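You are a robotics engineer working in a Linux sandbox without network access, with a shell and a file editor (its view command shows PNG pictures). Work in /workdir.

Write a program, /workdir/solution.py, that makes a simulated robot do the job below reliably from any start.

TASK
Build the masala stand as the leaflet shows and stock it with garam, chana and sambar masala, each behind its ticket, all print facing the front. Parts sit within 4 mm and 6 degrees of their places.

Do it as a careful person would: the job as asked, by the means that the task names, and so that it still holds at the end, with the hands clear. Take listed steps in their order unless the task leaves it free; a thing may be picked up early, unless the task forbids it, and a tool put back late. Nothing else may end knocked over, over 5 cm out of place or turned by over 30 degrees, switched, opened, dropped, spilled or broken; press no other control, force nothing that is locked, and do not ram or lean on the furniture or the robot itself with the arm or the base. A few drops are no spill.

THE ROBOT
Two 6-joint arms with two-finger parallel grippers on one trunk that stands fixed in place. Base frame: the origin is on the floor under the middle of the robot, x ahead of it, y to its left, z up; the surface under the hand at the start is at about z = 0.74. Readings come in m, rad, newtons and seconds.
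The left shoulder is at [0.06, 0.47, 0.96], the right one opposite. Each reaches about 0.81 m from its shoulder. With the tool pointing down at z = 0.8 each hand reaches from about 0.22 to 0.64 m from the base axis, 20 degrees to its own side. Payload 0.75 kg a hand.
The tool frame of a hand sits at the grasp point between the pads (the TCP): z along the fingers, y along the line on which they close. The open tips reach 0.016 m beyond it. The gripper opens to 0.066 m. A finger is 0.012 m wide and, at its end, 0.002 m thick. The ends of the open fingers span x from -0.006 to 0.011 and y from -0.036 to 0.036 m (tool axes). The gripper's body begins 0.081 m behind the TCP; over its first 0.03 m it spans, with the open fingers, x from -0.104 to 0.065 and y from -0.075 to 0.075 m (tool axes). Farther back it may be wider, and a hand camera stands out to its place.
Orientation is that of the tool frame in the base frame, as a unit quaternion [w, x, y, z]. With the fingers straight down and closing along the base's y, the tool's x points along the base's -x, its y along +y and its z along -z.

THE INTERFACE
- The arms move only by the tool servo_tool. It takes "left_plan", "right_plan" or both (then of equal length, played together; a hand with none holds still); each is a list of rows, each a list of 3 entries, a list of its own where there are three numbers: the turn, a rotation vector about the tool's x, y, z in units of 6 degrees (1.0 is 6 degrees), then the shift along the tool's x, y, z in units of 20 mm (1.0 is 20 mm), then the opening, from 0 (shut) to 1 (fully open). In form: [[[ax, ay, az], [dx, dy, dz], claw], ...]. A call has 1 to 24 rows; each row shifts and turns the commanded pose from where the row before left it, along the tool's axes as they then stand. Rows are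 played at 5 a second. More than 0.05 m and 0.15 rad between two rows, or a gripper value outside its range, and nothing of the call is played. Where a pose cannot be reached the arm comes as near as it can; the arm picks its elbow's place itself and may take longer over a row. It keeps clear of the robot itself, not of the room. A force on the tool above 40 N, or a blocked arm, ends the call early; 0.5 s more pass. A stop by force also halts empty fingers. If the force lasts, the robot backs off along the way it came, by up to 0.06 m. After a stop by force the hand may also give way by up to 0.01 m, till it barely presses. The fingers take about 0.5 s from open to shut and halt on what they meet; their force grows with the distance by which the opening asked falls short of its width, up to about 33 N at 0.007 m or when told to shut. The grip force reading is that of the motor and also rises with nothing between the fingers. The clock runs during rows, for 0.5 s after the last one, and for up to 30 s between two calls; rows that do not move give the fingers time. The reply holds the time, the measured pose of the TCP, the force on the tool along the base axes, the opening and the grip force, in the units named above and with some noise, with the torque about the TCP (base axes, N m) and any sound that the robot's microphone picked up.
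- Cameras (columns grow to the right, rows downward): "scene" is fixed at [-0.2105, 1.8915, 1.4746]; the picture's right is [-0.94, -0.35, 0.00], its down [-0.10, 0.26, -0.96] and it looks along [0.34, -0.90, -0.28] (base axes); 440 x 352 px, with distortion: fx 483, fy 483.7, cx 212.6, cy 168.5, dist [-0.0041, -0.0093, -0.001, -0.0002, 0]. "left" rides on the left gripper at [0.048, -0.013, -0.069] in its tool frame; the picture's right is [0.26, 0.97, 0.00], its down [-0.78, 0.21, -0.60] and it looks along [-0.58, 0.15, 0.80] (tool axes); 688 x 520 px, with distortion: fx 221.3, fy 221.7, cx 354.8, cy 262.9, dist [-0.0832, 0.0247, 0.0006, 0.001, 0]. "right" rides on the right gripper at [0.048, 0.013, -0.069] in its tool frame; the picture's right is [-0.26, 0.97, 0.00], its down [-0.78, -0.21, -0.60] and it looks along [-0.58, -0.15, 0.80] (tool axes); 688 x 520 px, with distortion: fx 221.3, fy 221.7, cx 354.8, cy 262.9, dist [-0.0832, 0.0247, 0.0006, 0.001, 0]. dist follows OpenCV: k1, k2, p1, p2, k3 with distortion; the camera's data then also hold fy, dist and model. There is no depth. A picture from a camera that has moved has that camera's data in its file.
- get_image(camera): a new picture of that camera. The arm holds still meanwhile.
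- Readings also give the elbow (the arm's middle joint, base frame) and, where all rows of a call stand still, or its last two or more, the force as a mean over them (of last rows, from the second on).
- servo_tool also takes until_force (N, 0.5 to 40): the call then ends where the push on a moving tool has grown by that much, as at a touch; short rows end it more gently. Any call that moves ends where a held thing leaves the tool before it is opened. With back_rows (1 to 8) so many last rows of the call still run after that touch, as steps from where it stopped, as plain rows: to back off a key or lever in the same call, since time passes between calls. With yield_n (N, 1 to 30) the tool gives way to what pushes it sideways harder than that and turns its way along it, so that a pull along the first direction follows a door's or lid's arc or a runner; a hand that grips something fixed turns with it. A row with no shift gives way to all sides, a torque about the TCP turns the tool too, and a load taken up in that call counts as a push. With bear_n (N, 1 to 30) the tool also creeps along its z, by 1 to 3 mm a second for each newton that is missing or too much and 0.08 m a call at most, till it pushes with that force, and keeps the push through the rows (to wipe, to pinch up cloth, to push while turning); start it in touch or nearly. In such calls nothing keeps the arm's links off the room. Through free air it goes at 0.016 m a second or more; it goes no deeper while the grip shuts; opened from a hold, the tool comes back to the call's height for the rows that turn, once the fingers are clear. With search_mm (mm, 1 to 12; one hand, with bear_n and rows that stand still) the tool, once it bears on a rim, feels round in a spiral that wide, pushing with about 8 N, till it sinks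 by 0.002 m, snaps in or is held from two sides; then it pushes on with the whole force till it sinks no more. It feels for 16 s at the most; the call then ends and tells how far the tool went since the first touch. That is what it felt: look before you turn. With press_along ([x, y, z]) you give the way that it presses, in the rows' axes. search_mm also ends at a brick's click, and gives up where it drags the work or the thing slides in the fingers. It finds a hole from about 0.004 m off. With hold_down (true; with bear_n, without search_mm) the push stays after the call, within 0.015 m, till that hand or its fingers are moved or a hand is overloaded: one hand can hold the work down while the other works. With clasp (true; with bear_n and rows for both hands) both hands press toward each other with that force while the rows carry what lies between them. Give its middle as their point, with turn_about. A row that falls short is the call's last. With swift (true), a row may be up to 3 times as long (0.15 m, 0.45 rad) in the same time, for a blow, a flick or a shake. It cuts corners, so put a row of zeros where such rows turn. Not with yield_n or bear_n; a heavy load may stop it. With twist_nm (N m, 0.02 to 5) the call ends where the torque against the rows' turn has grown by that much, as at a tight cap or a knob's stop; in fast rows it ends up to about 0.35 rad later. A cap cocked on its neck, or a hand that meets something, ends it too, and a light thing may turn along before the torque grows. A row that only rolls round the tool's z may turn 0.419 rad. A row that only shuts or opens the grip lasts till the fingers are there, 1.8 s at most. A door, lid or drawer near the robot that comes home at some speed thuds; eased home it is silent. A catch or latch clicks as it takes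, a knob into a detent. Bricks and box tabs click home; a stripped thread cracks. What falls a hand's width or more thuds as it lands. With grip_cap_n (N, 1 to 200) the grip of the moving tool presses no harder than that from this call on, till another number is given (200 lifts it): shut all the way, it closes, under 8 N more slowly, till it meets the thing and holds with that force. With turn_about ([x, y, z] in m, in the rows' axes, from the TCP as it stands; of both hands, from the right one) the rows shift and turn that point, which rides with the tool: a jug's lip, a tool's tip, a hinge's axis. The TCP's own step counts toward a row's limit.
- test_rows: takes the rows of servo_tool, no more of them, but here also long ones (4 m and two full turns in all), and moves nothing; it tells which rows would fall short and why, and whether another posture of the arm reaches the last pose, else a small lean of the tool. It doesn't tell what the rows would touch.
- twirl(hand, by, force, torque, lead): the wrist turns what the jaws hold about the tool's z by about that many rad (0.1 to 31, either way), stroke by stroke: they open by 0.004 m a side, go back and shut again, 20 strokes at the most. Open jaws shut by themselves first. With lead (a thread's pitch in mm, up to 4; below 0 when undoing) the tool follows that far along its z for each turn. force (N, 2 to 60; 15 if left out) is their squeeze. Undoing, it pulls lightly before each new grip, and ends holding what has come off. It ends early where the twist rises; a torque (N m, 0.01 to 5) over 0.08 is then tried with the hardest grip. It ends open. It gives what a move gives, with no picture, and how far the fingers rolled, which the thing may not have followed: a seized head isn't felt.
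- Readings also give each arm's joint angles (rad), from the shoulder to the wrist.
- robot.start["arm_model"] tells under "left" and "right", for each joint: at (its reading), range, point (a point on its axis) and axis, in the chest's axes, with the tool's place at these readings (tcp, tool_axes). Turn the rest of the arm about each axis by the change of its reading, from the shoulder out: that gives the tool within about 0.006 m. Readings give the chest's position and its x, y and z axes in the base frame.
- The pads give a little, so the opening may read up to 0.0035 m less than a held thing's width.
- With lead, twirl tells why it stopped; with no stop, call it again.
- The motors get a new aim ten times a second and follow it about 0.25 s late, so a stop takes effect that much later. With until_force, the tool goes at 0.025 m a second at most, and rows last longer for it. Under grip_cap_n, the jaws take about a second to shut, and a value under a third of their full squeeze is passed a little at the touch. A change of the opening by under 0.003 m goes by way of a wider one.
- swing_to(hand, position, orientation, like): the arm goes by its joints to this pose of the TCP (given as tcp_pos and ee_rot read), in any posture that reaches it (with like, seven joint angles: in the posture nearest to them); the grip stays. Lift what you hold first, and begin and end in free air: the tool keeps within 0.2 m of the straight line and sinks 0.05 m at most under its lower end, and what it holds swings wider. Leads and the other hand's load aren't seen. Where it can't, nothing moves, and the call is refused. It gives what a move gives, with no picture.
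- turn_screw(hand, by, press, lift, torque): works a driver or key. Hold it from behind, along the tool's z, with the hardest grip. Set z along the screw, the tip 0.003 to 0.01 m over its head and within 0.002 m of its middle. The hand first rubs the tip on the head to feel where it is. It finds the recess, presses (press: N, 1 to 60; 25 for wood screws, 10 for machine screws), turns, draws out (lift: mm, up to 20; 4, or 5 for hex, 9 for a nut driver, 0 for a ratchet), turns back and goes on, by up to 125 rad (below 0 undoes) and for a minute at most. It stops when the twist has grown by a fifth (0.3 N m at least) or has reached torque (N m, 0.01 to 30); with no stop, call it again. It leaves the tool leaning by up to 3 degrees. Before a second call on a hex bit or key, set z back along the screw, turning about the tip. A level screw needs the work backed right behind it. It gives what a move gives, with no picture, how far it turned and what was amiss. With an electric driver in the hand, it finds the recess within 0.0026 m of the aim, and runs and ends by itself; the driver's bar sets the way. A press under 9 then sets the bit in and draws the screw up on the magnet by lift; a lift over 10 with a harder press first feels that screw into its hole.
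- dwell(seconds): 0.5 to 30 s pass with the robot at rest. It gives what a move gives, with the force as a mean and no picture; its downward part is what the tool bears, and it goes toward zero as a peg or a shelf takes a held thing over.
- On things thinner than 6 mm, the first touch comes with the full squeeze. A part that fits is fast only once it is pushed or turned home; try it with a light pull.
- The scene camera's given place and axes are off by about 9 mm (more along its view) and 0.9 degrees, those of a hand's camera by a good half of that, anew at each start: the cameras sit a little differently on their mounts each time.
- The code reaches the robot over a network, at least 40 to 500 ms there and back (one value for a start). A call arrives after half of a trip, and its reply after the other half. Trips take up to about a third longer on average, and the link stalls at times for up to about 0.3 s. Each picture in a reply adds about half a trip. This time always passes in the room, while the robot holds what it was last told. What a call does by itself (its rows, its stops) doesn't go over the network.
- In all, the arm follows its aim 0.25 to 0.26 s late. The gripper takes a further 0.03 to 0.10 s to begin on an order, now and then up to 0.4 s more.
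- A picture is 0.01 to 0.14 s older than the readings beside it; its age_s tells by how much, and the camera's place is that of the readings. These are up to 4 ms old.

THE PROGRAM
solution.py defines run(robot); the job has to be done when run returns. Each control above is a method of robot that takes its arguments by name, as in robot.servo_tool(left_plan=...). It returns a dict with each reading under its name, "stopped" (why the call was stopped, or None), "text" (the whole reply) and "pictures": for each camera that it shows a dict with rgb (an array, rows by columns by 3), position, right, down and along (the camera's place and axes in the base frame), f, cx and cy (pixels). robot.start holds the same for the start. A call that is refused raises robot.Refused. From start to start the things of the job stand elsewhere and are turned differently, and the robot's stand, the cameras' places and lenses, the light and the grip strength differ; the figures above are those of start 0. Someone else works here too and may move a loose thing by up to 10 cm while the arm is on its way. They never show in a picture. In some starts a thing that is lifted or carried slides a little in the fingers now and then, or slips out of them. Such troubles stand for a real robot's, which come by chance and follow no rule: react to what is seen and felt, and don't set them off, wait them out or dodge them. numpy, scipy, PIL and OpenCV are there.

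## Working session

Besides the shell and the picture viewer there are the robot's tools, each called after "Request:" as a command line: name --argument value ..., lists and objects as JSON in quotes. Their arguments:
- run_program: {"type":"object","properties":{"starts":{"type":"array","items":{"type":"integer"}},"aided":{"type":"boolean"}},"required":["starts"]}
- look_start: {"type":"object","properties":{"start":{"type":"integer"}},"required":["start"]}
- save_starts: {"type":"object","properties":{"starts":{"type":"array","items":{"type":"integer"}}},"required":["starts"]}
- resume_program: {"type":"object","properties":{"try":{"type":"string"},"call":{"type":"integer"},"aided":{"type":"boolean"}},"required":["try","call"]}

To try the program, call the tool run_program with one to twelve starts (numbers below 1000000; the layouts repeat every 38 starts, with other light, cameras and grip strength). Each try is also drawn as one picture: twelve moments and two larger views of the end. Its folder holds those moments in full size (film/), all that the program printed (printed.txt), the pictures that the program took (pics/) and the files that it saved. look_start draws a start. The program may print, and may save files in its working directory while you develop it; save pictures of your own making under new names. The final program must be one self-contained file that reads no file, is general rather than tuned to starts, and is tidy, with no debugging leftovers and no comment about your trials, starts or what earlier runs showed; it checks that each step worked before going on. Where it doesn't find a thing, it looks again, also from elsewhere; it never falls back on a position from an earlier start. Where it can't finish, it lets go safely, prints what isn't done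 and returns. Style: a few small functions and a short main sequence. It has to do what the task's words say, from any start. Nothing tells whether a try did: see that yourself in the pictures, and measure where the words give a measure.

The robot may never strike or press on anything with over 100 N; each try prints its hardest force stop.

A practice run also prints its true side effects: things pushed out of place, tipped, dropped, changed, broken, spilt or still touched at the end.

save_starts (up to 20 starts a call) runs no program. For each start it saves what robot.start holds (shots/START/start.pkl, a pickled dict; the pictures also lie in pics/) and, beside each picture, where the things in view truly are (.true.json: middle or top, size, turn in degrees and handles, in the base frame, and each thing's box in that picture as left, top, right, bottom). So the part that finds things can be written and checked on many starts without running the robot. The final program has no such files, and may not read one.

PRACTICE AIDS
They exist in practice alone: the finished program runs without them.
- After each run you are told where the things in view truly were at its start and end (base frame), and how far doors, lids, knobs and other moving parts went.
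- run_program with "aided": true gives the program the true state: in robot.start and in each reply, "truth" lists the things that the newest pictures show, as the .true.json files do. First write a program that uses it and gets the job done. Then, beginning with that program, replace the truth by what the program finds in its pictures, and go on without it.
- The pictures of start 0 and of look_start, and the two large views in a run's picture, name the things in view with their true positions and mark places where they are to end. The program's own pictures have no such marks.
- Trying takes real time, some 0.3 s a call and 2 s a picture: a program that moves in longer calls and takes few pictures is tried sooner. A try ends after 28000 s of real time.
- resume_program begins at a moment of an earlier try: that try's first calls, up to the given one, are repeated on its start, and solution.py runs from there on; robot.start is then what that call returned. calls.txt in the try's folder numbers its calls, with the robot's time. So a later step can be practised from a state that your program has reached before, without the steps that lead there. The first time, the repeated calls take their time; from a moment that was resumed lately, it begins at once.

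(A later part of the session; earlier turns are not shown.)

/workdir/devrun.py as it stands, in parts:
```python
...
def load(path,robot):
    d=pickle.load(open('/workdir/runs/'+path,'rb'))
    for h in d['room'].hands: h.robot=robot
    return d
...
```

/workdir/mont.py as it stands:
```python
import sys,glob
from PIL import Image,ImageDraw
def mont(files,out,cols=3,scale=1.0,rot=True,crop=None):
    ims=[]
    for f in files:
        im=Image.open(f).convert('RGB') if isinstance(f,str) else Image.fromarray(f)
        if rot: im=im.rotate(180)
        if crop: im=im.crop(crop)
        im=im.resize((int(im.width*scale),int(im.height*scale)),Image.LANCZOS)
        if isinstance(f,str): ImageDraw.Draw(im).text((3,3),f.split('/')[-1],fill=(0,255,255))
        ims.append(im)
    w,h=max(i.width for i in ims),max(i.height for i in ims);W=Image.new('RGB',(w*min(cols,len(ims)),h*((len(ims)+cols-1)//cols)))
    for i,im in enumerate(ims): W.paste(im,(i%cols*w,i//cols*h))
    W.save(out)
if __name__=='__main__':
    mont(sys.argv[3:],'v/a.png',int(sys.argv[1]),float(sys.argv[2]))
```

```bash
cd /workdir; cat solution.py devrun.py dv.py redo.py t24.py fake.py
```

```text
import sys,time; sys.path.insert(0,'/workdir')
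from core import *
from devrun import *
def run(robot):
    robot=Rec(robot);room=fetch('021_start6/pulled',robot);watch(room)
    try:
      for h in room.hands: h.look()
      steps=leaflet_steps()
      here=place_of(room.base.pose)[None]
      for step in (steps[1],steps[2],steps[6],steps[7]):
       for seat in sorted(step,key=lambda s:-farthest(room,s,here)[0]):
        TRUEWORD[0]=seat.name.split()[-1]
        hand,station=bring(room,[t for t in room.named(seat.name) if t.carrier is not room.base],lambda t:seat.stations(room,t))
        insert(room,hand,seat,station)
    except Exception: traceback.print_exc()
    for n,k,r in robot.log:
        if r.get('stopped') or heard(r): print(r['stopped'],heard(r))
    print(' '*2500)
"""dev wrapper: records every call, so that runs can be replayed offline"""
import pickle,time,numpy as np,traceback
np.set_printoptions(precision=1,suppress=True,linewidth=200)
class Rec:
    def __init__(s,robot): s._r=robot;s.start=robot.start;s.Refused=robot.Refused;s.log=[('start',{},robot.start)]
    def __getattr__(s,n):
        def call(**k):
            r=getattr(s._r,n)(**k);s.log.append((n,k,r));return r
        return call
    def truth(s): return next(r['truth'] for n,k,r in s.log[::-1] if r.get('truth'))
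    def save(s,name='calls.pkl'): pickle.dump(s.log,open(name,'wb'))
def dump(room,name,**more):
    rs=[h.robot for h in room.hands]
    for h in room.hands: h.robot=None
    for v in more.get('views',[]):
        for k in('edge_distance','hsv','smooth'): v.__dict__.pop(k,None)
    pickle.dump(dict(room=room,**more),open(name,'wb'))
    for h,r in zip(room.hands,rs): h.robot=r
def against(room,truth):
    """errors against truth after removing the planar gauge"""
    P=np.array([t['centre'][:2] for t in truth]);A=np.array([t.pose[:2,3] for t in room.things]);Q=A[np.linalg.norm(P[:,None]-A,axis=2).argmin(1)]
    p,q=P-P.mean(0),Q-Q.mean(0);a=np.arctan2((q[:,0]*p[:,1]-q[:,1]*p[:,0]).sum(),(p*q).sum());R=np.array([[np.cos(a),-np.sin(a)],[np.sin(a),np.cos(a)]])
    return 'gauge %s %.1f mrad, worst %.1f mm'%((P.mean(0)-Q.mean(0))*1e3,a*1e3,np.linalg.norm(q@R.T-p,axis=1).max()*1e3)
def load(path,robot):
    d=pickle.load(open('/workdir/runs/'+path,'rb'))
    for h in d['room'].hands: h.robot=robot
    return d
import core,cv2,os
from core import MM,DEG
def watch(room,pics=True):
    """prints notes, saves overlays"""
    import dv;n=[0];t0=time.time()
    def NOTE(what,views=(),hits=None,error=None,chain=None,**k):
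        robot=room.hands[0].robot;s=f'{len(robot.log)-1:3d} {what}'
        if views: n[0]+=1;s=f'{len(robot.log)-1:3d} o{n[0]}'
        for view in views:
            if pics: cv2.imwrite(f'o{n[0]:03d}{view.arm.name[0]}.jpg',dv.overlay(view,room.things,1,False,6)[::-1,::-1,::-1])
            d=core.to_vector(core.inv(view.arm.true_pose(view.q))@view.arm.pose)*1e3
            s+=f' {view.arm.name[0]} d{np.linalg.norm(d[:3]):.0f}/{np.linalg.norm(d[3:]):.0f}'
        if hits: s+=' '+' '.join(f'{t.name[:4]}{"*"*(t.carrier in room.hands)}:{core.share(h):.2f}/{len(h)}' for t,h in hits.items() if t.carrier in room.hands or t.name=='base' and len(h)>20 or len(h)>40 and core.share(h)<.5)
        if error is not None: s+=' '+' '.join(f'{x:.1f}' for x in error[:3]*1e3)+' | '+' '.join(f'{x:.1f}' for x in error[3:]/DEG)
        if chain: s+=' '+' '.join(f'({(g@core.PAD)[0,3]*1e3:.0f},{(g@core.PAD)[2,3]*1e3:.0f},{np.degrees(np.arccos(-g[2,2])):.0f},cam{"up" if g[2,0]>0 else "dn"})' for h,g in chain)
        if error is not None: s+=' '+' '.join(f'{h.name[0]}:w{h.width*1e3:.1f} F'+','.join(f'{x:.0f}' for x in h.force) for h in room.hands if h.held or h.opening==0)
        if what in('hover','left','stuck') and k.get('name',1) and robot.log[-1][2].get('truth'): s+='  TRUE '+true_rel(robot,TRUEWORD[0])
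        print(s,flush=True)
    core.NOTE=NOTE
TRUEWORD=['divider']
def resume_survey(s,robot):
    import dv;d=dv.redone.__wrapped__(s) if hasattr(dv.redone,'__wrapped__') else dv.redone(s);room=d['room'];dv.furnish(room,s)
    for h in room.hands: h.robot=robot;h.drift=np.eye(4)
    return room
def keep(room,name):
    rs=[h.robot for h in room.hands]
    for h in room.hands:
        h.robot=None;h.reply=None
        for k in('edge_distance','hsv','smooth'): h.view.__dict__.pop(k,None)
    names={id(v):k for k,v in vars(core).items() if isinstance(v,core.Shape)}
    class P(pickle.Pickler):
        def persistent_id(s,o): return names.get(id(o)) if isinstance(o,core.Shape) else None
    P(open(name+'.pkl','wb')).dump(room);print('KEPT',name,'at',len(rs[0].log)-1,flush=True)
    for h,r in zip(room.hands,rs): h.robot=r
def fetch(path,robot):
    class U(pickle.Unpickler):
        def persistent_load(s,k): return getattr(core,k)
    room=U(open('/workdir/runs/'+path+'.pkl','rb')).load()
    for h in room.hands: h.robot=robot
    return room
def heard(r): return [l for l in r['text'].split('\n') if any(w in l for w in('went','sound','click','thud','hear','micro'))]
def true_rel(robot,name,near=None):
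    """true poses of things with this word in their name, in the true base's frame (mm)"""
    T=robot.truth();b=next((t for t in T if 'stand base' in t['name']),None)
    if b is None: return 'no base in truth'
    B=core.inv(core.planar(*b['centre'][:2],b['yaw']*DEG));out=[]
    for t in T:
        p=core.apply(B,t['centre'])*1e3
        if name in t['name'] and abs(p[0])<170 and abs(p[1])<135: out.append(f"{t['name'].split()[-1]}({p[0]:.0f},{p[1]:.0f}) foot {t['foot_top_z'][0]*1e3-740:.0f} top {t['foot_top_z'][1]*1e3-740:.0f} yaw {(t['yaw']-b['yaw']+180)%360-180:.0f} tilt {t['tilt']}")
    return '; '.join(out)
from core import *
import pickle,glob,time,re
from mont import mont
np.set_printoptions(precision=1,suppress=True,linewidth=200)
def shots(run,s):
    L=pickle.load(open(f'/workdir/runs/{run:03d}_start{s}/log.pkl','rb'));out=[];truth={}
    for e in L:
        for t in (e['r'].get('truth') or []): truth.setdefault((t['name'],tuple(np.round(t['centre'],2))),t)
        if e['kind']=='pic': out.append((e['h'],e['r']['pictures'][e['h']],r[e['h']+'_grip_width']))
        else: r=e['r']
    return out,list(truth.values())
def tpose(t): return planar(t['centre'][0],t['centre'][1],t['yaw']*DEG,t['foot_top_z'][0])
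def dots(im,uv,c,scale=1,r=12):
    for u in uv: cv2.circle(im,tuple(np.round(((u+.5)*scale-.5)*16).clip(-1e5,1e5).astype(int)),r,c,-1,cv2.LINE_AA,4)
def overlay(v,things,scale=1,mask=True,spacing=3):
    im=v.rgb.copy()
    if mask: im[v.free==0]=im[v.free==0]//2+np.uint8([0,0,70])
    im=cv2.resize(im,None,fx=scale,fy=scale,interpolation=cv2.INTER_CUBIC)
    for k,t in enumerate(things):
        P,_=v.edge_points(t,things,spacing/scale);dots(im,v.project(P),[(0,255,255),(0,255,0),(255,255,255),(255,0,255)][k%4],scale)
    return im
def calibrated(run,s,verbose=False):
  S,truth=shots(run,s)
  base=Thing('base',BASE,tpose([t for t in truth if 'base' in t['name']][0]));T0=base.pose.copy();arms=[];good=[];allv=[];walls=[]
  for h,side in (('left',1),('right',-1)):
    a=Arm(h,side);arms.append(a);W=[View(a,p,w) for hh,p,w in [x for x in S if x[0]==h][:2]];a.mount,g=fit_mount(a,W);walls.append(W)
    V=[View(a,p,w) for hh,p,w in S if hh==h][2:];allv+=V
    for v in V:
        sh,P=lock_on(base,v,[d*DEG for d in (-8,-4,0,4,8)])
        if sh>.75:
            v.slack=to_vector(inv(v.camera)@base.pose@inv(P)@v.camera);v.place();good.append(v)
  r=adjust(good,{base:np.array([1e-4,1e-4,1e-7,1e-7,1e-7,.005])},arms=arms,radii=(3,3,2,2,1.5,1.5))
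  for v in allv: v.place();v.__dict__.pop('edge_distance',None)
  return arms,allv,base,truth,walls
def surveyed(s):
    d=pickle.load(open(sorted(glob.glob(f'/workdir/runs/*_start{s}/survey.pkl'))[-1],'rb'))
    for h in d['room'].hands: h.__dict__.setdefault('way',np.zeros(6))
    return d
COL=dict(garam=(255,60,60),chana=(255,220,0),sambar=(0,220,0),other=(150,100,255),base=(200,110,110),sign=(255,160,0),rail=(255,255,200))
def chart(things,title='',k=330,extra=(),table=None):
    im=np.zeros((int(.8*k),int(1.7*k),3),np.uint8)
    px=lambda P:np.c_[(.85-P[:,1])*k,(.95-P[:,0])*k].round().astype(np.int32)
    for y in(.47,-.47): cv2.circle(im,tuple(px(np.array([[.06,y]]))[0].tolist()),int(.6*k),(50,50,90),1)
    if table is not None: cv2.polylines(im,[px(np.array([(table[0][i],table[1][j]) for i,j in((0,0),(0,1),(1,1),(1,0))]))],True,(120,120,120))
    for t in [*things,*extra]:
        c=(0,255,255) if t in extra else COL.get(t.name,(200,160,100));cv2.polylines(im,[cv2.convexHull(px(apply(t.pose,t.shape.corners)))],True,c)
        if t.name in('base','sign',*LANES): cv2.polylines(im,[px(apply(t.pose,[(0,t.shape.low[1],0),(0,t.shape.low[1]-.015,0)]))],False,c)
    cv2.putText(im,str(title),(5,18),0,.55,(255,255,255));return im

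SH={'base':BASE,'divider':DIVIDER,'ticket':TICKET,'post':POST,**{k:v[0] for k,v in KINDS.items()}}
def things_of(s):
    T=[]
    for n,l,c in pickle.load(open(f'/workdir/rooms/{s}.pkl','rb'))['things']: T.append(Thing(n,SH[n],l,None if c is None else T[c]))
    return T
def redone(s):
    d=surveyed(s);r=pickle.load(open(f'/workdir/rooms/{s}.pkl','rb'));d['room'].things=things_of(s)
    for h,g in zip(d['room'].hands,r['hands']): h.errors=g.errors
    for v,k in zip(d['views'],r['slack']): v.slack=k;v.drift=np.eye(4);v.place()
    return d
def planroom(s):
    from fake import Fake
    room=Room(Fake(s));room.things=things_of(s);room.base=room.things[0];r=pickle.load(open(f'/workdir/rooms/{s}.pkl','rb'))
    for h,g in zip(room.hands,r['hands']): h.errors,h.mount,h.white=g.errors,g.mount,g.white
    furnish(room,s);return room
def furnish(room,s):
    room.base=room.things[0];room.table=Thing('table',TABLE_TOP,pickle.load(open('/workdir/rooms/tables.pkl','rb'))[s]);room.things.append(Thing('leaflet',LEAFLET,room.table.pose@shift(.13,.395,0)))
    for t,n in zip(sorted(room.named('ticket'),key=lambda t:t.pose[0,3]),('sambar','garam','chana')): t.name=n+' ticket'
from dv import *
import sys,os,devrun,core
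os.makedirs('rooms',exist_ok=True)
for s in map(int,sys.argv[1:]):
    d=surveyed(s);room,views=d['room'],d['views'];t=time.time()
    b=room.things[0];room.things=[Thing('base',BASE,b.pose)];print(s,end=': ')
    for wide in (False,True):
      for kind, count in {"sign": 1, **dict.fromkeys(RACKED, 1), "rail": 1, "other": 2, **dict.fromkeys(LANES, 3)}.items():
        if count>len(room.named(kind)): discover(views, kind, room.things, count-len(room.named(kind)),wide)
    adjust(views, {thing: FIXED if thing.carrier else ON_TABLE for thing in room.things}, radii=(3, 2, 1.5), arms=room.hands)
    print('\n  ==',s,len(room.things),devrun.against(room,d['truth']),round(time.time()-t),flush=True)
    out=[]
    for t in room.named('sign','ticket',*LANES):
        tr=min(d['truth'],key=lambda u:np.linalg.norm(u['centre'][:2]-t.pose[:2,3]))
        if np.linalg.norm(tr['centre'][:2]-t.pose[:2,3])<.025:
            if np.cos(tr['yaw']*DEG-yaw_of(t.pose))<0: t.local=t.local@turn(2,np.pi)
            core.LOG.clear();f=facing(t,views,room.things);out.append((t.name,f,list(core.LOG)))
    pickle.dump(dict(things=[(t.name,t.local,room.things.index(t.carrier) if t.carrier else None) for t in room.things],hands=room.hands,slack=[v.slack for v in views],facing=out),open(f'rooms/{s}.pkl','wb'))
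from dv import *
import sys
ims=[]
for s in map(int,sys.argv[2:]):
    room=planroom(s);steps=leaflet_steps();seats=sum(steps,[]);t0=time.time();F=lambda:max(farthest(room,x,place_of(room.base.pose)[None])[0] for x in seats)
    msg=f'{s}: {F():.3f}';extra=[]
    for n in range(3):
        try: hand,wall,grasp,way,loose=choose_pull(room,seats)
        except Trouble as e: msg+=' NO PULL';break
        f=F();old=room.base.pose;room.base.local=planar(*way[-1])
        if f-F()<.008: room.base.local=old;break
        msg+=f' -> {F():.3f} {hand.name[0]} {wall[:2]} {[t.name for t in loose]}'
        for t in loose:
            seat=next(x for x in seats if x.name==t.name);room.base.local=planar(*way[-1]);goals=[Station(room,t,p,seat.rise) for p in seat.poses(room.base)];room.base.local=old
            spots=parking(room,t,way,goals);extra.append(Thing(t.name,t.shape,t.pose))
            c,chain,tg=plan(room,t,Station(room,t,t.pose,.04),[Station(room,t,p,.04) for p in spots[:20]])
            msg+=f' park{len(spots)}:'+(''.join(h.name[0] for h,g in chain) or 'FAIL')
            if tg: t.local=tg.pose
        room.base.local=planar(*way[-1]);extra.append(Thing('base',BASE,old))
        if F()<EASY_REACH+.015: break
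    ims.append(chart(room.things,s,k=220,extra=extra+[room.table]));msg+=f' ({time.time()-t0:.0f}s) |';t0=time.time()
    for step in steps:
        for seat in sorted(step,key=lambda x:-farthest(room,x,place_of(room.base.pose)[None])[0]):
            opts=[(*plan(room,t,Station(room,t,t.pose,.04),[Station(room,t,p,seat.rise) for p in seat.poses(room.base)]),t) for t in room.named(seat.name) if t.carrier is not room.base]
            c,chain,tg,t=min(opts,key=lambda o:o[0])
            if not chain: msg+=f' [{seat.name} {t.pose[:2,3]*1e3}]'
            else: msg+=' '+''.join(h.name[0] for h,g in chain)
            t.put(seat.poses(room.base)[0],room.base)
        msg+=','
    print(msg,f'({time.time()-t0:.0f}s)',flush=True)
mont(ims,sys.argv[1],4,1,False)
from dv import *
class Fake:
    class Refused(Exception): pass
    def __init__(s,start=0):
        s.start=pickle.load(open(f'/workdir/shots/{start}/start.pkl','rb'));s.T={};s.w={'left':.066,'right':.066};s.rows=0
        for h in s.w:
            T=shift(*s.start[h+'_tcp_pos']);T[:3,:3]=Rotation.from_quat(np.roll(s.start[h+'_ee_rot'],-1)).as_matrix();s.T[h]=T
    def servo_tool(s,**k):
        for h in s.w:
            for a,d,g in k.get(h+'_plan',[]):
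                assert np.linalg.norm(a)*6*DEG<=.15 and np.linalg.norm(d)*.02<=.05 and 0<=g<=1
                s.T[h]=s.T[h]@from_vector(np.r_[np.array(d)*.02,np.array(a)*6*DEG]);s.w[h]=g*.066;s.rows+=1
        r={'stopped':None}
        for h in s.w: r.update({h+'_tcp_pos':s.T[h][:3,3],h+'_ee_rot':np.roll(Rotation.from_matrix(s.T[h][:3,:3]).as_quat(),1),h+'_grip_width':s.w[h],h+'_wrist_force':[0,0,0]})
        return r
if __name__=='__main__':
    r=Fake();room=Room(r)
    for h in room.hands[::-1]: room.travel(h,room.stance(h,*WALL_VIEW))
    for h in room.hands:
        for st in SURVEY:
            q=room.stance(h,*st);t=time.time();n=r.rows;room.travel(h,q);print(h.name,h.within_limits(q),q.round(2).tolist(),r.rows-n,round(time.time()-t,2))
    Hand.look=lambda s:print(s.name,s.pose[:3,3].round(2).tolist(),s.q.round(2).tolist(),r.rows)
    for p in ((.55,0,.78),(.72,-.24,.78)):
      for h in room.hands: base_views(room,h,np.array(p))
```

```bash
cd /workdir; cat t21.py; cat > t26.py <<'E'
from dv import *
for s in range(38):
    r=pickle.load(open(f'rooms/{s}.pkl','rb'))
    print(s,len(r['things']),' '.join(f'{n[:3]}{f:.1f}' for n,f,_ in r['facing']))
E
python t26.py; cat runs/027_start6/printed.txt | head -150
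```

```text
from dv import *
import gc
TT=Shape(brick(680,1250,1,z=-1));ims=[];res={}
for s in range(38):
    d=redone(s);room,views=d['room'],d['views'];t0=time.time()
    P=np.concatenate([apply(t.pose,t.shape.corners) for t in room.things]);lo,hi=P.min(0),P.max(0)
    t=Thing('table',TT,planar(lo[0]+.32,(lo[1]+hi[1])/2,0))
    t.local=scan(t,views[:14],room.things,.12,.004,np.array([-2,-1,0,1,2])*DEG,5)[0]
    sh=adjust(views[:14],{t:ON_TABLE},room.things,(6,4,3,2))[t]
    x,y=t.pose[:2,3];res[s]=t.pose
    print(s,'%.2f yaw %.1f front %d (%d) left %d (%d) right %d (%d) xmax %d'%(sh,yaw_of(t.pose)/DEG,x*1e3-340,lo[0]*1e3-x*1e3+340,y*1e3+625,y*1e3+625-hi[1]*1e3,y*1e3-625,lo[1]*1e3-y*1e3+625,hi[0]*1e3),round(time.time()-t0))
    im=chart(room.things,s,k=220,extra=[t]);c=votes(views,'paper',.01)[::-1,::-1]
    M=np.float32([[CELL*220,0,(.85-GRID_Y[-1])*220],[0,CELL*220,(.95-GRID_X[-1])*220]]);im=np.maximum(im,np.uint8(cv2.warpAffine(c,M,im.shape[1::-1])*90)[...,None])
    ims.append(im);del d,room,views;gc.collect()
pickle.dump(res,open('rooms/tables.pkl','wb'))
mont(ims[:20],'v/a.png',4,1,False);mont(ims[20:],'v/b.png',4,1,False)
0 26 sig0.9 tic1.5 tic0.9 tic0.5 gar2.7 gar0.7 cha2.0 cha6.7 cha4.3 sam6.9 sam0.7
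1 26 sig1.7 tic2.9 tic1.9 tic0.8 gar7.0 gar0.9 cha1.1 sam2.1
2 26 sig2.8 tic4.6 tic1.6 tic2.6 gar8.0 gar4.6 cha1.2 sam2.6
3 26 sig-1.0 tic2.2 tic1.2 tic0.1 gar3.2 gar3.0 cha3.2 cha3.8 cha13.6 sam7.2 sam1.4
4 26 sig1.2 tic3.4 tic1.8 tic1.0 gar19.5 gar0.3 cha1.6 cha1.7 sam1.1 sam5.5
5 26 sig2.1 tic2.6 tic2.1 tic0.7 gar3.1 cha8.0 sam6.0 gar7.9
6 26 sig1.1 tic4.1 tic2.4 tic-0.3 gar2.0 gar0.0 cha9.2 cha12.1 cha6.3 sam9.5 sam0.3
7 26 sig0.4 tic1.6 tic-0.3 tic0.4 gar1.6 cha2.2 sam1.5 gar0.9
8 26 sig-0.7 tic2.9 tic2.0 tic1.7 gar2.2 gar8.2 gar1.7 cha17.8 cha-0.3 cha3.7 sam4.6 sam2.0 sam12.2
9 26 sig0.7 tic2.6 tic0.2 tic0.2 gar8.2 gar2.8 cha9.2 cha3.5 cha4.4 sam2.1 sam3.8
10 26 sig1.1 tic2.0 tic1.1 tic0.7 gar4.5 gar3.6 cha0.7 cha10.1 cha1.3 sam7.2 sam1.3
11 26 sig0.6 tic2.3 tic1.1 tic0.8 gar5.7 gar1.4 cha9.8 sam7.9
12 26 sig0.8 tic2.6 tic1.3 tic0.3 gar12.0 gar2.7 cha7.5 cha1.9 sam11.7 sam8.2
13 26 sig0.2 tic1.4 tic1.3 tic0.5 gar3.4 gar2.5 cha0.7 cha4.4 sam1.5
14 26 sig2.4 tic2.5 tic1.6 tic0.6 gar6.6 gar4.4 cha0.7 cha1.1 sam0.9
15 26 sig0.7 tic2.1 tic0.8 tic-0.2 gar4.5 gar7.9 cha3.0 sam11.7
16 26 sig1.1 tic1.5 tic1.0 tic0.9 gar1.5 gar8.2 cha13.2 cha1.4 sam1.1
17 26 sig0.7 tic4.0 tic2.4 tic1.5 gar11.5 gar0.5 cha5.5 sam1.3
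18 26 sig-0.5 tic2.2 tic1.0 tic0.5 gar8.0 gar2.1 cha7.2 sam1.4
19 26 sig0.8 tic3.1 tic1.4 tic1.7 gar1.3 gar3.1 cha7.5 sam2.8
20 26 sig2.1 tic1.2 tic0.8 tic0.0 gar5.9 gar1.8 cha2.7 cha6.2 sam7.0
21 26 sig0.8 tic1.7 tic1.2 tic0.9 gar4.6 gar4.4 cha1.2 cha0.8 sam6.9 sam1.7
22 26 sig1.5 tic2.7 tic1.8 tic1.4 gar13.7 gar0.3 cha4.2 cha6.4 sam3.0
23 26 sig3.6 tic3.3 tic2.3 tic1.2 gar4.2 gar1.2 cha3.2 sam0.3
24 26 sig0.4 tic4.6 tic3.8 tic3.6 gar4.6 gar3.1 cha0.6 sam8.9
25 26 sig1.9 tic2.9 tic1.7 tic3.2 gar4.0 gar2.1 cha1.9 sam7.1
26 26 sig0.6 tic2.5 tic2.3 tic1.8 gar0.6 cha1.9 sam1.3 gar3.7
27 26 sig0.2 tic2.1 tic1.2 tic0.0 gar0.7 gar2.7 cha1.4 sam5.5
28 26 sig1.0 tic1.4 tic1.5 tic1.0 gar2.8 gar1.2 cha2.0 cha2.7 cha2.8 sam9.4 sam4.1
29 26 sig0.7 tic1.3 tic-0.0 tic0.1 gar9.0 gar10.2 cha7.4 cha4.9 sam2.5
30 26 sig1.2 tic1.5 tic-0.1 tic0.6 gar4.8 gar6.8 cha0.5 cha3.0 cha2.9 sam6.9 sam5.2
31 26 sig-0.4 tic3.6 tic2.9 tic1.6 gar2.0 gar3.2 cha5.5 cha2.2 sam7.6 sam7.2
32 26 sig0.8 tic2.0 tic1.0 tic0.7 gar2.9 gar0.9 cha3.4 sam2.7
33 26 sig0.5 tic1.4 tic0.6 tic1.1 gar4.0 gar3.3 cha0.8 sam1.7
34 26 sig-0.3 tic4.9 tic3.6 tic2.9 gar1.7 gar1.2 cha1.3 cha0.1 sam-0.1
35 26 sig1.8 tic2.4 tic-0.1 tic0.2 gar0.0 gar5.3 cha1.3 cha5.7 sam1.0
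36 26 sig2.3 tic2.2 tic0.6 tic-0.0 gar6.9 gar6.4 cha13.7 cha12.5 cha8.3 sam2.3 sam17.2
37 26 sig-0.3 tic4.9 tic3.4 tic2.8 gar12.9 gar0.9 cha6.1 cha2.6 sam0.9
  2 plan rail l (0,16,10,camup)
  5 o1 l d2/9 
  8 o2 l d3/17 
  8 at grasp 0.3 -0.8 1.0 | 0.7 0.7 0.2 
 10 plan rail l (0,15,11,camup)
 14 witness 2.35 of 22
 18 o3 l d1/2 r d0/2 base:0.90/731 rail*:0.86/432
 18 above -2.9 -2.4 36.3 | 0.2 1.4 -0.0 l:w23.5 F-0,-1,2
 21 o4 l d1/2 r d0/3 base:0.91/664 rail*:0.87/420
 21 hover -2.1 -0.9 15.4 | 0.0 0.2 -0.3 l:w23.6 F2,-4,2  TRUE rail(-2,-108) foot 30 top 50 yaw -180 tilt 0
 22 down -1.2 0.1 7.6 | 0.1 0.1 0.0 l:w23.5 F-3,3,2
 23 down -1.2 0.3 4.4 | 0.0 0.2 0.0 l:w23.5 F-1,-0,2
 25 o5 l d1/2 r d0/2 base:0.88/649 rail*:0.84/373
 25 stuck -1.1 0.0 4.8 | 0.2 0.6 -0.2 l:w23.5 F-1,-0,2  TRUE rail(-1,-107) foot 18 top 40 yaw -180 tilt 1
 29 o6 l d1/11 r d0/3 base:0.85/777
 29 left -0.6 -1.3 1.3 | -3.1 -0.0 -0.1   TRUE rail(-1,-107) foot 16 top 36 yaw -180 tilt 0
 29 plan garam ticket r (0,32,20,camdn)
 32 o7 r d0/6 base:0.67/118
 35 o8 r d1/6 base:0.54/103
 35 at grasp -0.2 0.9 0.6 | 0.3 -0.2 -0.0 
 37 plan garam ticket r (0,32,20,camdn)
 41 witness 0.19 of 23
 45 o9 l d1/4 r d1/6 base:0.83/750 gara*:0.73/88
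 45 above 0.6 4.1 41.2 | 1.2 1.0 0.2 r:w3.0 F-3,-6,-0
 48 o10 l d1/7 r d1/5 base:0.82/682 gara*:0.73/87
 48 hover 0.6 1.7 18.0 | -0.1 0.0 0.1 r:w3.0 F-4,-7,1  TRUE rail(-1,-107) foot 16 top 36 yaw -180 tilt 0; ticket(-93,-103) foot 38 top 81 yaw 0 tilt 1
 49 down -1.3 0.5 14.8 | 0.2 0.2 -0.2 r:w3.0 F-3,-7,8
 51 o11 l d2/10 r d1/4 base:0.85/670 gara*:0.54/64
 51 stuck -0.4 -1.0 14.6 | -0.2 -0.9 0.2 r:w3.0 F-3,-7,8  TRUE rail(-1,-107) foot 16 top 36 yaw -180 tilt 0; ticket(-94,-106) foot 35 top 78 yaw 0 tilt 1
 52 sweep 1.7 -0.3 3.7 | 0.4 -0.6 -0.1 r:w3.0 F4,7,-2
 53 down -0.1 -0.1 3.2 | 0.4 0.1 -0.1 r:w3.0 F-2,-6,12
 55 o12 l d3/12 r d1/4 base:0.81/612 rail:0.42/219 gara*:0.66/48
 55 stuck -2.2 -0.6 -0.5 | 0.5 -0.8 0.4 r:w3.0 F-2,-6,12  TRUE rail(-1,-107) foot 16 top 36 yaw -180 tilt 0; ticket(-94,-106) foot 24 top 66 yaw 0 tilt 1
 59 o13 l d3/13 r d1/3 base:0.85/766
 59 left -1.8 -0.4 -2.2 | -0.3 -1.2 -0.0   TRUE rail(-1,-107) foot 16 top 36 yaw -180 tilt 0; ticket(-94,-106) foot 24 top 66 yaw 0 tilt 0
 59 plan chana ticket r (0,32,0,camup)
 63 o14 r d1/10 base:0.64/184
 66 o15 r d0/14 base:0.61/165
 66 at grasp -1.0 0.4 -0.4 | 0.3 0.2 0.2 
 68 plan chana ticket r (-0,32,0,camup)
 70 witness 0.39 of 15
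 74 o16 l d2/6 r d1/4 base:0.76/716 chan*:0.70/75
 74 above 5.1 -3.5 44.1 | 0.2 -1.0 0.1 r:w3.3 F2,2,1
 77 o17 l d2/10 r d1/5 base:0.74/678 chan*:0.76/71
 77 hover -1.0 -2.0 22.8 | 0.8 0.1 0.3 r:w3.3 F1,2,2  TRUE rail(-1,-107) foot 16 top 36 yaw -180 tilt 0; ticket(-94,-106) foot 24 top 66 yaw 0 tilt 0; ticket(-3,-108) foot 41 top 83 yaw 0 tilt 1
 78 down 0.1 0.5 14.7 | 0.4 0.0 0.1 r:w3.3 F0,0,1
 79 down 1.4 0.4 5.7 | -0.0 -0.1 0.3 r:w3.3 F-0,-0,2
 80 down 0.0 0.7 5.3 | 0.0 0.3 -0.2 r:w3.3 F-3,-4,14
 82 o18 l d2/13 r d1/5 base:0.71/608 chan*:0.61/44
 82 stuck -0.1 -0.3 5.6 | 0.3 0.1 -0.0 r:w3.3 F-3,-4,14  TRUE rail(-1,-107) foot 16 top 36 yaw -180 tilt 0; ticket(-94,-106) foot 24 top 66 yaw 0 tilt 0; ticket(-2,-106) foot 24 top 66 yaw 0 tilt 0
 83 sweep 0.1 1.2 5.6 | 0.0 0.1 -0.2 r:w3.3 F0,1,6
 85 o19 l d3/15 r d2/4 base:0.73/611 chan*:0.61/44
 85 stuck -0.2 -0.2 6.1 | 0.1 0.0 0.0 r:w3.3 F0,1,6  TRUE rail(-1,-106) foot 16 top 36 yaw -180 tilt 0; ticket(-94,-106) foot 24 top 66 yaw 0 tilt 0; ticket(-2,-106) foot 24 top 66 yaw 0 tilt 1
 86 sweep 0.4 1.5 5.9 | 0.1 0.1 -0.1 r:w3.3 F2,1,6
 88 o20 l d3/16 r d2/4 base:0.71/612 chan*:0.65/46
 88 stuck -0.5 0.2 6.3 | 0.2 0.6 0.0 r:w3.3 F2,1,6  TRUE rail(-1,-106) foot 16 top 36 yaw -180 tilt 0; ticket(-94,-105) foot 24 top 66 yaw 0 tilt 0; ticket(-2,-105) foot 24 top 66 yaw 0 tilt 1
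 89 sweep -0.3 1.6 6.3 | -0.1 0.3 -0.1 r:w3.3 F1,3,6
 91 o21 l d4/17 r d3/2 base:0.57/618 chan*:0.68/45
 91 stuck -0.2 0.1 6.4 | -0.1 -0.2 -0.2 r:w3.3 F1,3,6  TRUE rail(-1,-105) foot 16 top 36 yaw -180 tilt 0; ticket(-93,-105) foot 24 top 66 yaw 0 tilt 0; ticket(-1,-105) foot 24 top 66 yaw 0 tilt 1
 92 sweep -0.2 1.3 6.5 | 0.2 -0.0 0.0 r:w3.3 F-0,1,5
 94 o22 l d4/17 r d2/2 base:0.57/613 chan*:0.76/58
 94 stuck -0.1 -0.0 6.4 | -0.2 -0.5 0.0 r:w3.3 F-0,1,5  TRUE rail(-1,-105) foot 16 top 36 yaw -180 tilt 0; ticket(-93,-105) foot 24 top 66 yaw 0 tilt 0; ticket(-1,-104) foot 24 top 66 yaw 0 tilt 1
 95 sweep -0.4 1.1 6.6 | 0.2 0.2 0.1 r:w3.3 F1,2,6
 97 o23 l d4/17 r d2/2 base:0.57/617 chan*:0.76/44
 97 stuck 0.1 0.0 6.5 | 0.3 -0.5 -0.1 r:w3.3 F1,2,6  TRUE rail(-1,-105) foot 16 top 36 yaw -180 tilt 0; ticket(-93,-105) foot 24 top 66 yaw 0 tilt 0; ticket(-1,-105) foot 24 top 66 yaw 0 tilt 0
101 o24 l d4/17 r d2/2 base:0.68/796
101 left 0.0 -0.3 6.3 | -1.0 -0.5 0.0   TRUE rail(-1,-105) foot 16 top 36 yaw -180 tilt 0; ticket(-93,-105) foot 24 top 66 yaw 0 tilt 0; ticket(-1,-105) foot 24 top 66 yaw 0 tilt 0
101 plan sambar ticket r (0,32,0,camup)
105 o25 r d2/14 base:0.69/89 divi:0.48/53
108 o26 r d2/17 base:0.40/42 samb:0.44/67
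108 at grasp -1.9 0.5 0.6 | 0.4 0.1 -0.4 
110 plan sambar ticket r (-1,32,0,camup)
111 witness -0.12 of 7
116 o27 l d1/1 r d1/2 base:0.82/825 rail:0.41/176 samb*:0.68/70
116 above 4.7 -2.6 48.5 | 0.7 -2.1 -0.7 r:w2.9 F-2,-3,0
119 o28 l d1/2 r d1/3 base:0.80/809 rail:0.40/202 samb*:0.63/74
119 hover -3.2 -0.4 20.1 | 0.2 0.6 0.1 r:w2.9 F0,0,2  TRUE rail(-1,-105) foot 16 top 36 yaw -180 tilt 0; ticket(-93,-105) foot 24 top 66 yaw 0 tilt 0; ticket(-1,-105) foot 24 top 66 yaw 0 tilt 0; ticket(88,-106) foot 40 top 84 yaw 1 tilt 1
120 down -2.2 0.7 14.3 | 0.1 0.5 -0.1 r:w2.9 F0,-0,9
121 down -2.8 1.7 12.6 | 0.3 0.6 -0.1 r:w2.9 F-2,-2,12
123 o29 l d1/2 r d2/2 base:0.78/799 rail:0.40/201 samb*:0.62/66
123 stuck -4.8 -0.0 12.1 | -0.3 3.9 0.1 r:w2.9 F-2,-2,12  TRUE rail(-1,-105) foot 16 top 36 yaw -180 tilt 0; ticket(-93,-105) foot 24 top 66 yaw 0 tilt 0; ticket(-1,-105) foot 24 top 66 yaw 0 tilt 0; ticket(88,-105) foot 31 top 78 yaw 1 tilt 5
124 sweep 0.5 1.0 3.0 | 0.1 -0.2 0.1 r:w2.9 F0,1,6
125 down -0.9 1.3 1.8 | 0.1 0.3 0.1 r:w2.9 F-2,-1,18
127 o30 l d1/2 r d2/3 base:0.79/752 rail:0.39/193 samb*:0.51/60
127 stuck -0.8 0.9 2.0 | 0.6 -0.1 0.3 r:w2.9 F-2,-1,18  TRUE rail(-1,-106) foot 16 top 36 yaw -180 tilt 0; ticket(-93,-105) foot 24 top 66 yaw 0 tilt 0; ticket(-2,-105) foot 24 top 66 yaw 0 tilt 0; ticket(90,-106) foot 24 top 66 yaw 0 tilt 0
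131 o31 l d1/3 r d1/2 base:0.85/943 chan:0.46/77
131 left -0.4 0.2 2.3 | -0.5 -1.0 0.2   TRUE rail(-1,-106) foot 16 top 36 yaw -180 tilt 0; ticket(-93,-105) foot 24 top 66 yaw 0 tilt 0; ticket(-2,-105) foot 24 top 66 yaw 0 tilt 0; ticket(90,-106) foot 24 top 66 yaw 0 tilt 0
131 plan post r (0,172,60,camup)
137 o32 r d1/6 base:0.79/272
140 o33 r d1/6 base:0.79/305
140 at grasp -1.7 0.0 1.0 | 0.1 -0.1 -0.0 
142 plan post r (-1,170,60,camup)
144 witness 2.34 of 22
148 o34 l d1/4 r d1/5 base:0.90/265 post*:0.87/164
148 above -4.0 -4.0 50.3 | -0.6 0.8 -0.6 r:w12.8 F-5,-5,-1
151 o35 l d1/3 r d1/4 base:0.88/261 post*:0.86/159
151 hover -1.5 -2.2 29.4 | -0.5 0.6 -0.4 r:w12.8 F2,0,2  TRUE post(-114,107) foot 85 top 270 yaw 0 tilt 1
152 down 1.4 -0.5 22.7 | -0.3 -0.2 0.2 r:w12.8 F2,0,3
153 down 1.2 -1.1 14.2 | -0.3 -0.1 0.2 r:w12.8 F1,-1,1
154 down 1.4 -1.0 6.2 | -0.4 -0.2 0.1 r:w12.8 F1,1,2
155 down 1.2 -1.0 -2.3 | -0.4 -0.2 0.1 r:w12.8 F1,2,2
159 o36 l d1/3 r d2/4 base:0.89/409
159 left 0.3 0.5 -2.2 | 0.4 -0.3 -0.7   TRUE post(-115,106) foot 30 top 215 yaw -1 tilt 0
159 plan post r (0,172,10,camdn)
163 o37 r d2/9 divi:0.15/60 gara:0.33/76
166 o38 r d1/8 sign:0.49/95 divi:0.34/65 gara:0.21/85
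166 at grasp 1.3 0.3 0.8 | 0.1 -0.0 0.1 
168 plan post r (0,171,10,camdn)
170 witness 1.57 of 6
173 o39 l d1/3 r d0/1 base:0.86/564 post*:0.77/158
173 above 0.4 1.7 56.2 | 0.6 0.2 -0.6 r:w12.8 F2,0,2
176 o40 l d2/7 r d1/4 base:0.88/558 post*:0.79/155
176 hover 1.4 1.1 30.8 | 0.1 -0.1 -0.3 r:w12.8 F2,2,2  TRUE post(-115,106) foot 30 top 215 yaw -1 tilt 0; post(117,106) foot 85 top 270 yaw 90 tilt 0
177 down 1.4 0.2 21.7 | -0.1 -0.1 -0.1 r:w12.8 F2,2,2
178 down 1.0 -0.1 14.9 | -0.1 -0.1 -0.0 r:w12.8 F2,2,2
179 down 0.8 0.3 7.6 | -0.1 -0.1 -0.2 r:w12.8 F2,-0,1
180 down 0.5 1.0 0.0 | 0.1 -0.1 -0.3 r:w12.8 F2,0,2
184 o41 l d2/9 r d2/6 base:0.87/556
184 left 0.1 -0.0 -0.9 | -0.1 -0.1 -1.2   TRUE post(-115,106) foot 30 top 215 yaw -1 tilt 0; post(116,105) foot 30 top 215 yaw 88 tilt 0
184 plan sign r (0,54,35,camup)
189 o42 r d2/3 post:0.36/91
192 o43 r d3/8 
192 at grasp -2.3 -0.6 1.7 | 0.1 -0.0 -0.2 
194 plan sign r (-2,52,35,camup)
197 witness 2.47 of 10
200 o44 l d2/2 r d1/5 base:0.87/207 sign*:0.65/242
200 above 1.7 2.0 21.5 | -0.8 -1.5 -0.3 r:w23.9 F9,5,0
203 o45 l d3/3 r d2/6 base:0.93/202 sign*:0.63/240
203 hover 0.1 -0.7 15.7 | -0.7 -1.2 0.4 r:w23.9 F10,6,-1  TRUE sign(-0,106) foot 228 top 306 yaw 0 tilt 2
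204 down -1.3 -0.9 4.9 | -0.1 -0.2 0.3 r:w23.9 F8,6,-0
205 down -0.9 -1.7 -4.4 | -0.2 -0.3 0.4 r:w23.9 F8,6,0
209 o46 l d2/1 r d1/6 base:0.85/351 sign:0.32/368
209 left -1.4 2.4 -7.1 | 3.7 0.3 0.2   TRUE sign(-1,105) foot 195 top 265 yaw 0 tilt 0
                                                                                                                                                                                                                                                                                                                                                                                                                                                                                                                                                                                                                                                                                                                                                                                                                                                                                                                                                                                                                                                                                                                                                                                                                                                                                                                                                                                                                                                                                                                                                                                                                                                                                                                                                                                                                                                                                                                                                                                                                                                                                                                                                                                                                                         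                                                                                                                                                                                                                                                                                                                                                           
```

```bash
cd /workdir; ls runs/027_start6/pics | tail -30 | tr '\n' ' '; python mont.py 2 1 runs/027_start6/pics/*_left.png 2>/dev/null >/dev/null; ls runs/027_start6/pics | wc -l; python mont.py 2 1 runs/027_start6/o044l.jpg runs/027_start6/o046l.jpg runs/027_start6/o016l.jpg runs/027_start6/o016r.jpg
```

```text
348_right.json 348_right.png 355_left.json 355_left.png 356_right.json 356_right.png 358_left.json 358_left.png 359_right.json 359_right.png 366_left.json 366_left.png 367_right.json 367_right.png 373_right.json 373_right.png 376_right.json 376_right.png 383_left.json 383_left.png 384_right.json 384_right.png 386_left.json 386_left.png 387_right.json 387_right.png 392_left.json 392_left.png 393_right.json 393_right.png 162
```

View /workdir/v/a.png

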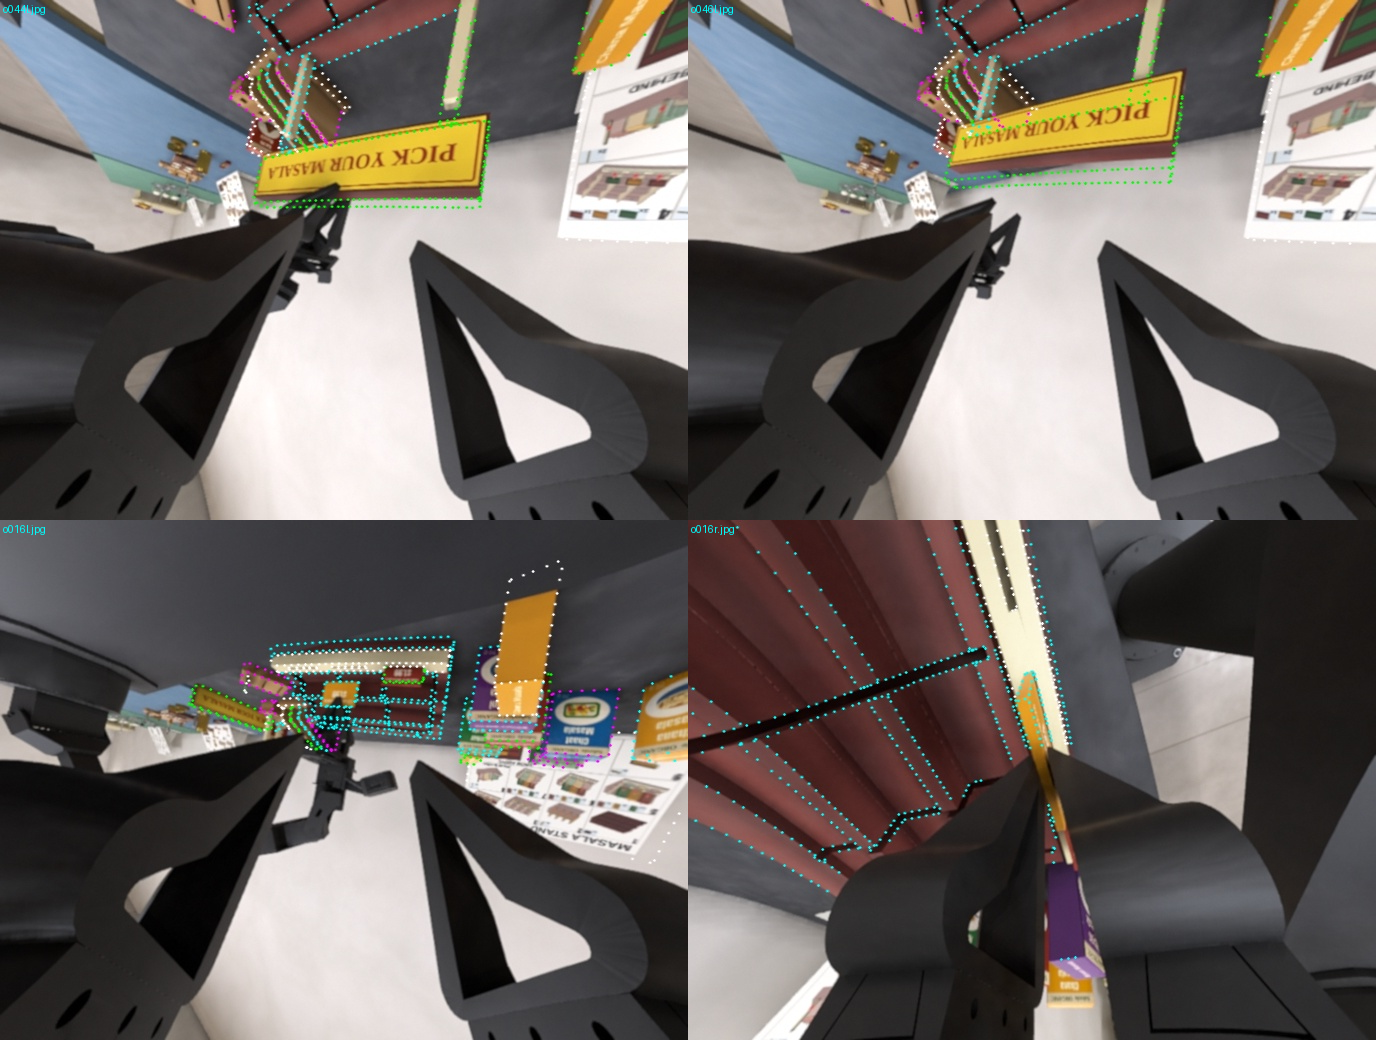

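```bash
cd /workdir; cat > t26.py <<'E'
from dv import *
for s in (0,3,8,13,18,27,31,34,37,6,7):
    r=pickle.load(open(f'rooms/{s}.pkl','rb'))
    for n,f,L in r['facing']:
        if n=='sign' or f<0: print(s,n,round(f,1),[tuple(np.round(np.hstack(l),1).tolist()) for l in L])
E
python t26.py | cut -c1-400
```

```text
Traceback (most recent call last):
numpy._core._exceptions._UFuncNoLoopError: ufunc 'multiply' did not contain a loop with signature matching types (dtype('<U32'), dtype('float64')) -> None

During handling of the above exception, another exception occurred:

Traceback (most recent call last):
  File "/workdir/t26.py", line 5, in <module>
    if n=='sign' or f<0: print(s,n,round(f,1),[tuple(np.round(np.hstack(l),1).tolist()) for l in L])
                                                     ~~~~~~~~^^^^^^^^^^^^^^^^
numpy._core._exceptions._UFuncNoLoopError: ufunc 'multiply' did not contain a loop with signature matching types (dtype('<U32'), dtype('float64')) -> None
```

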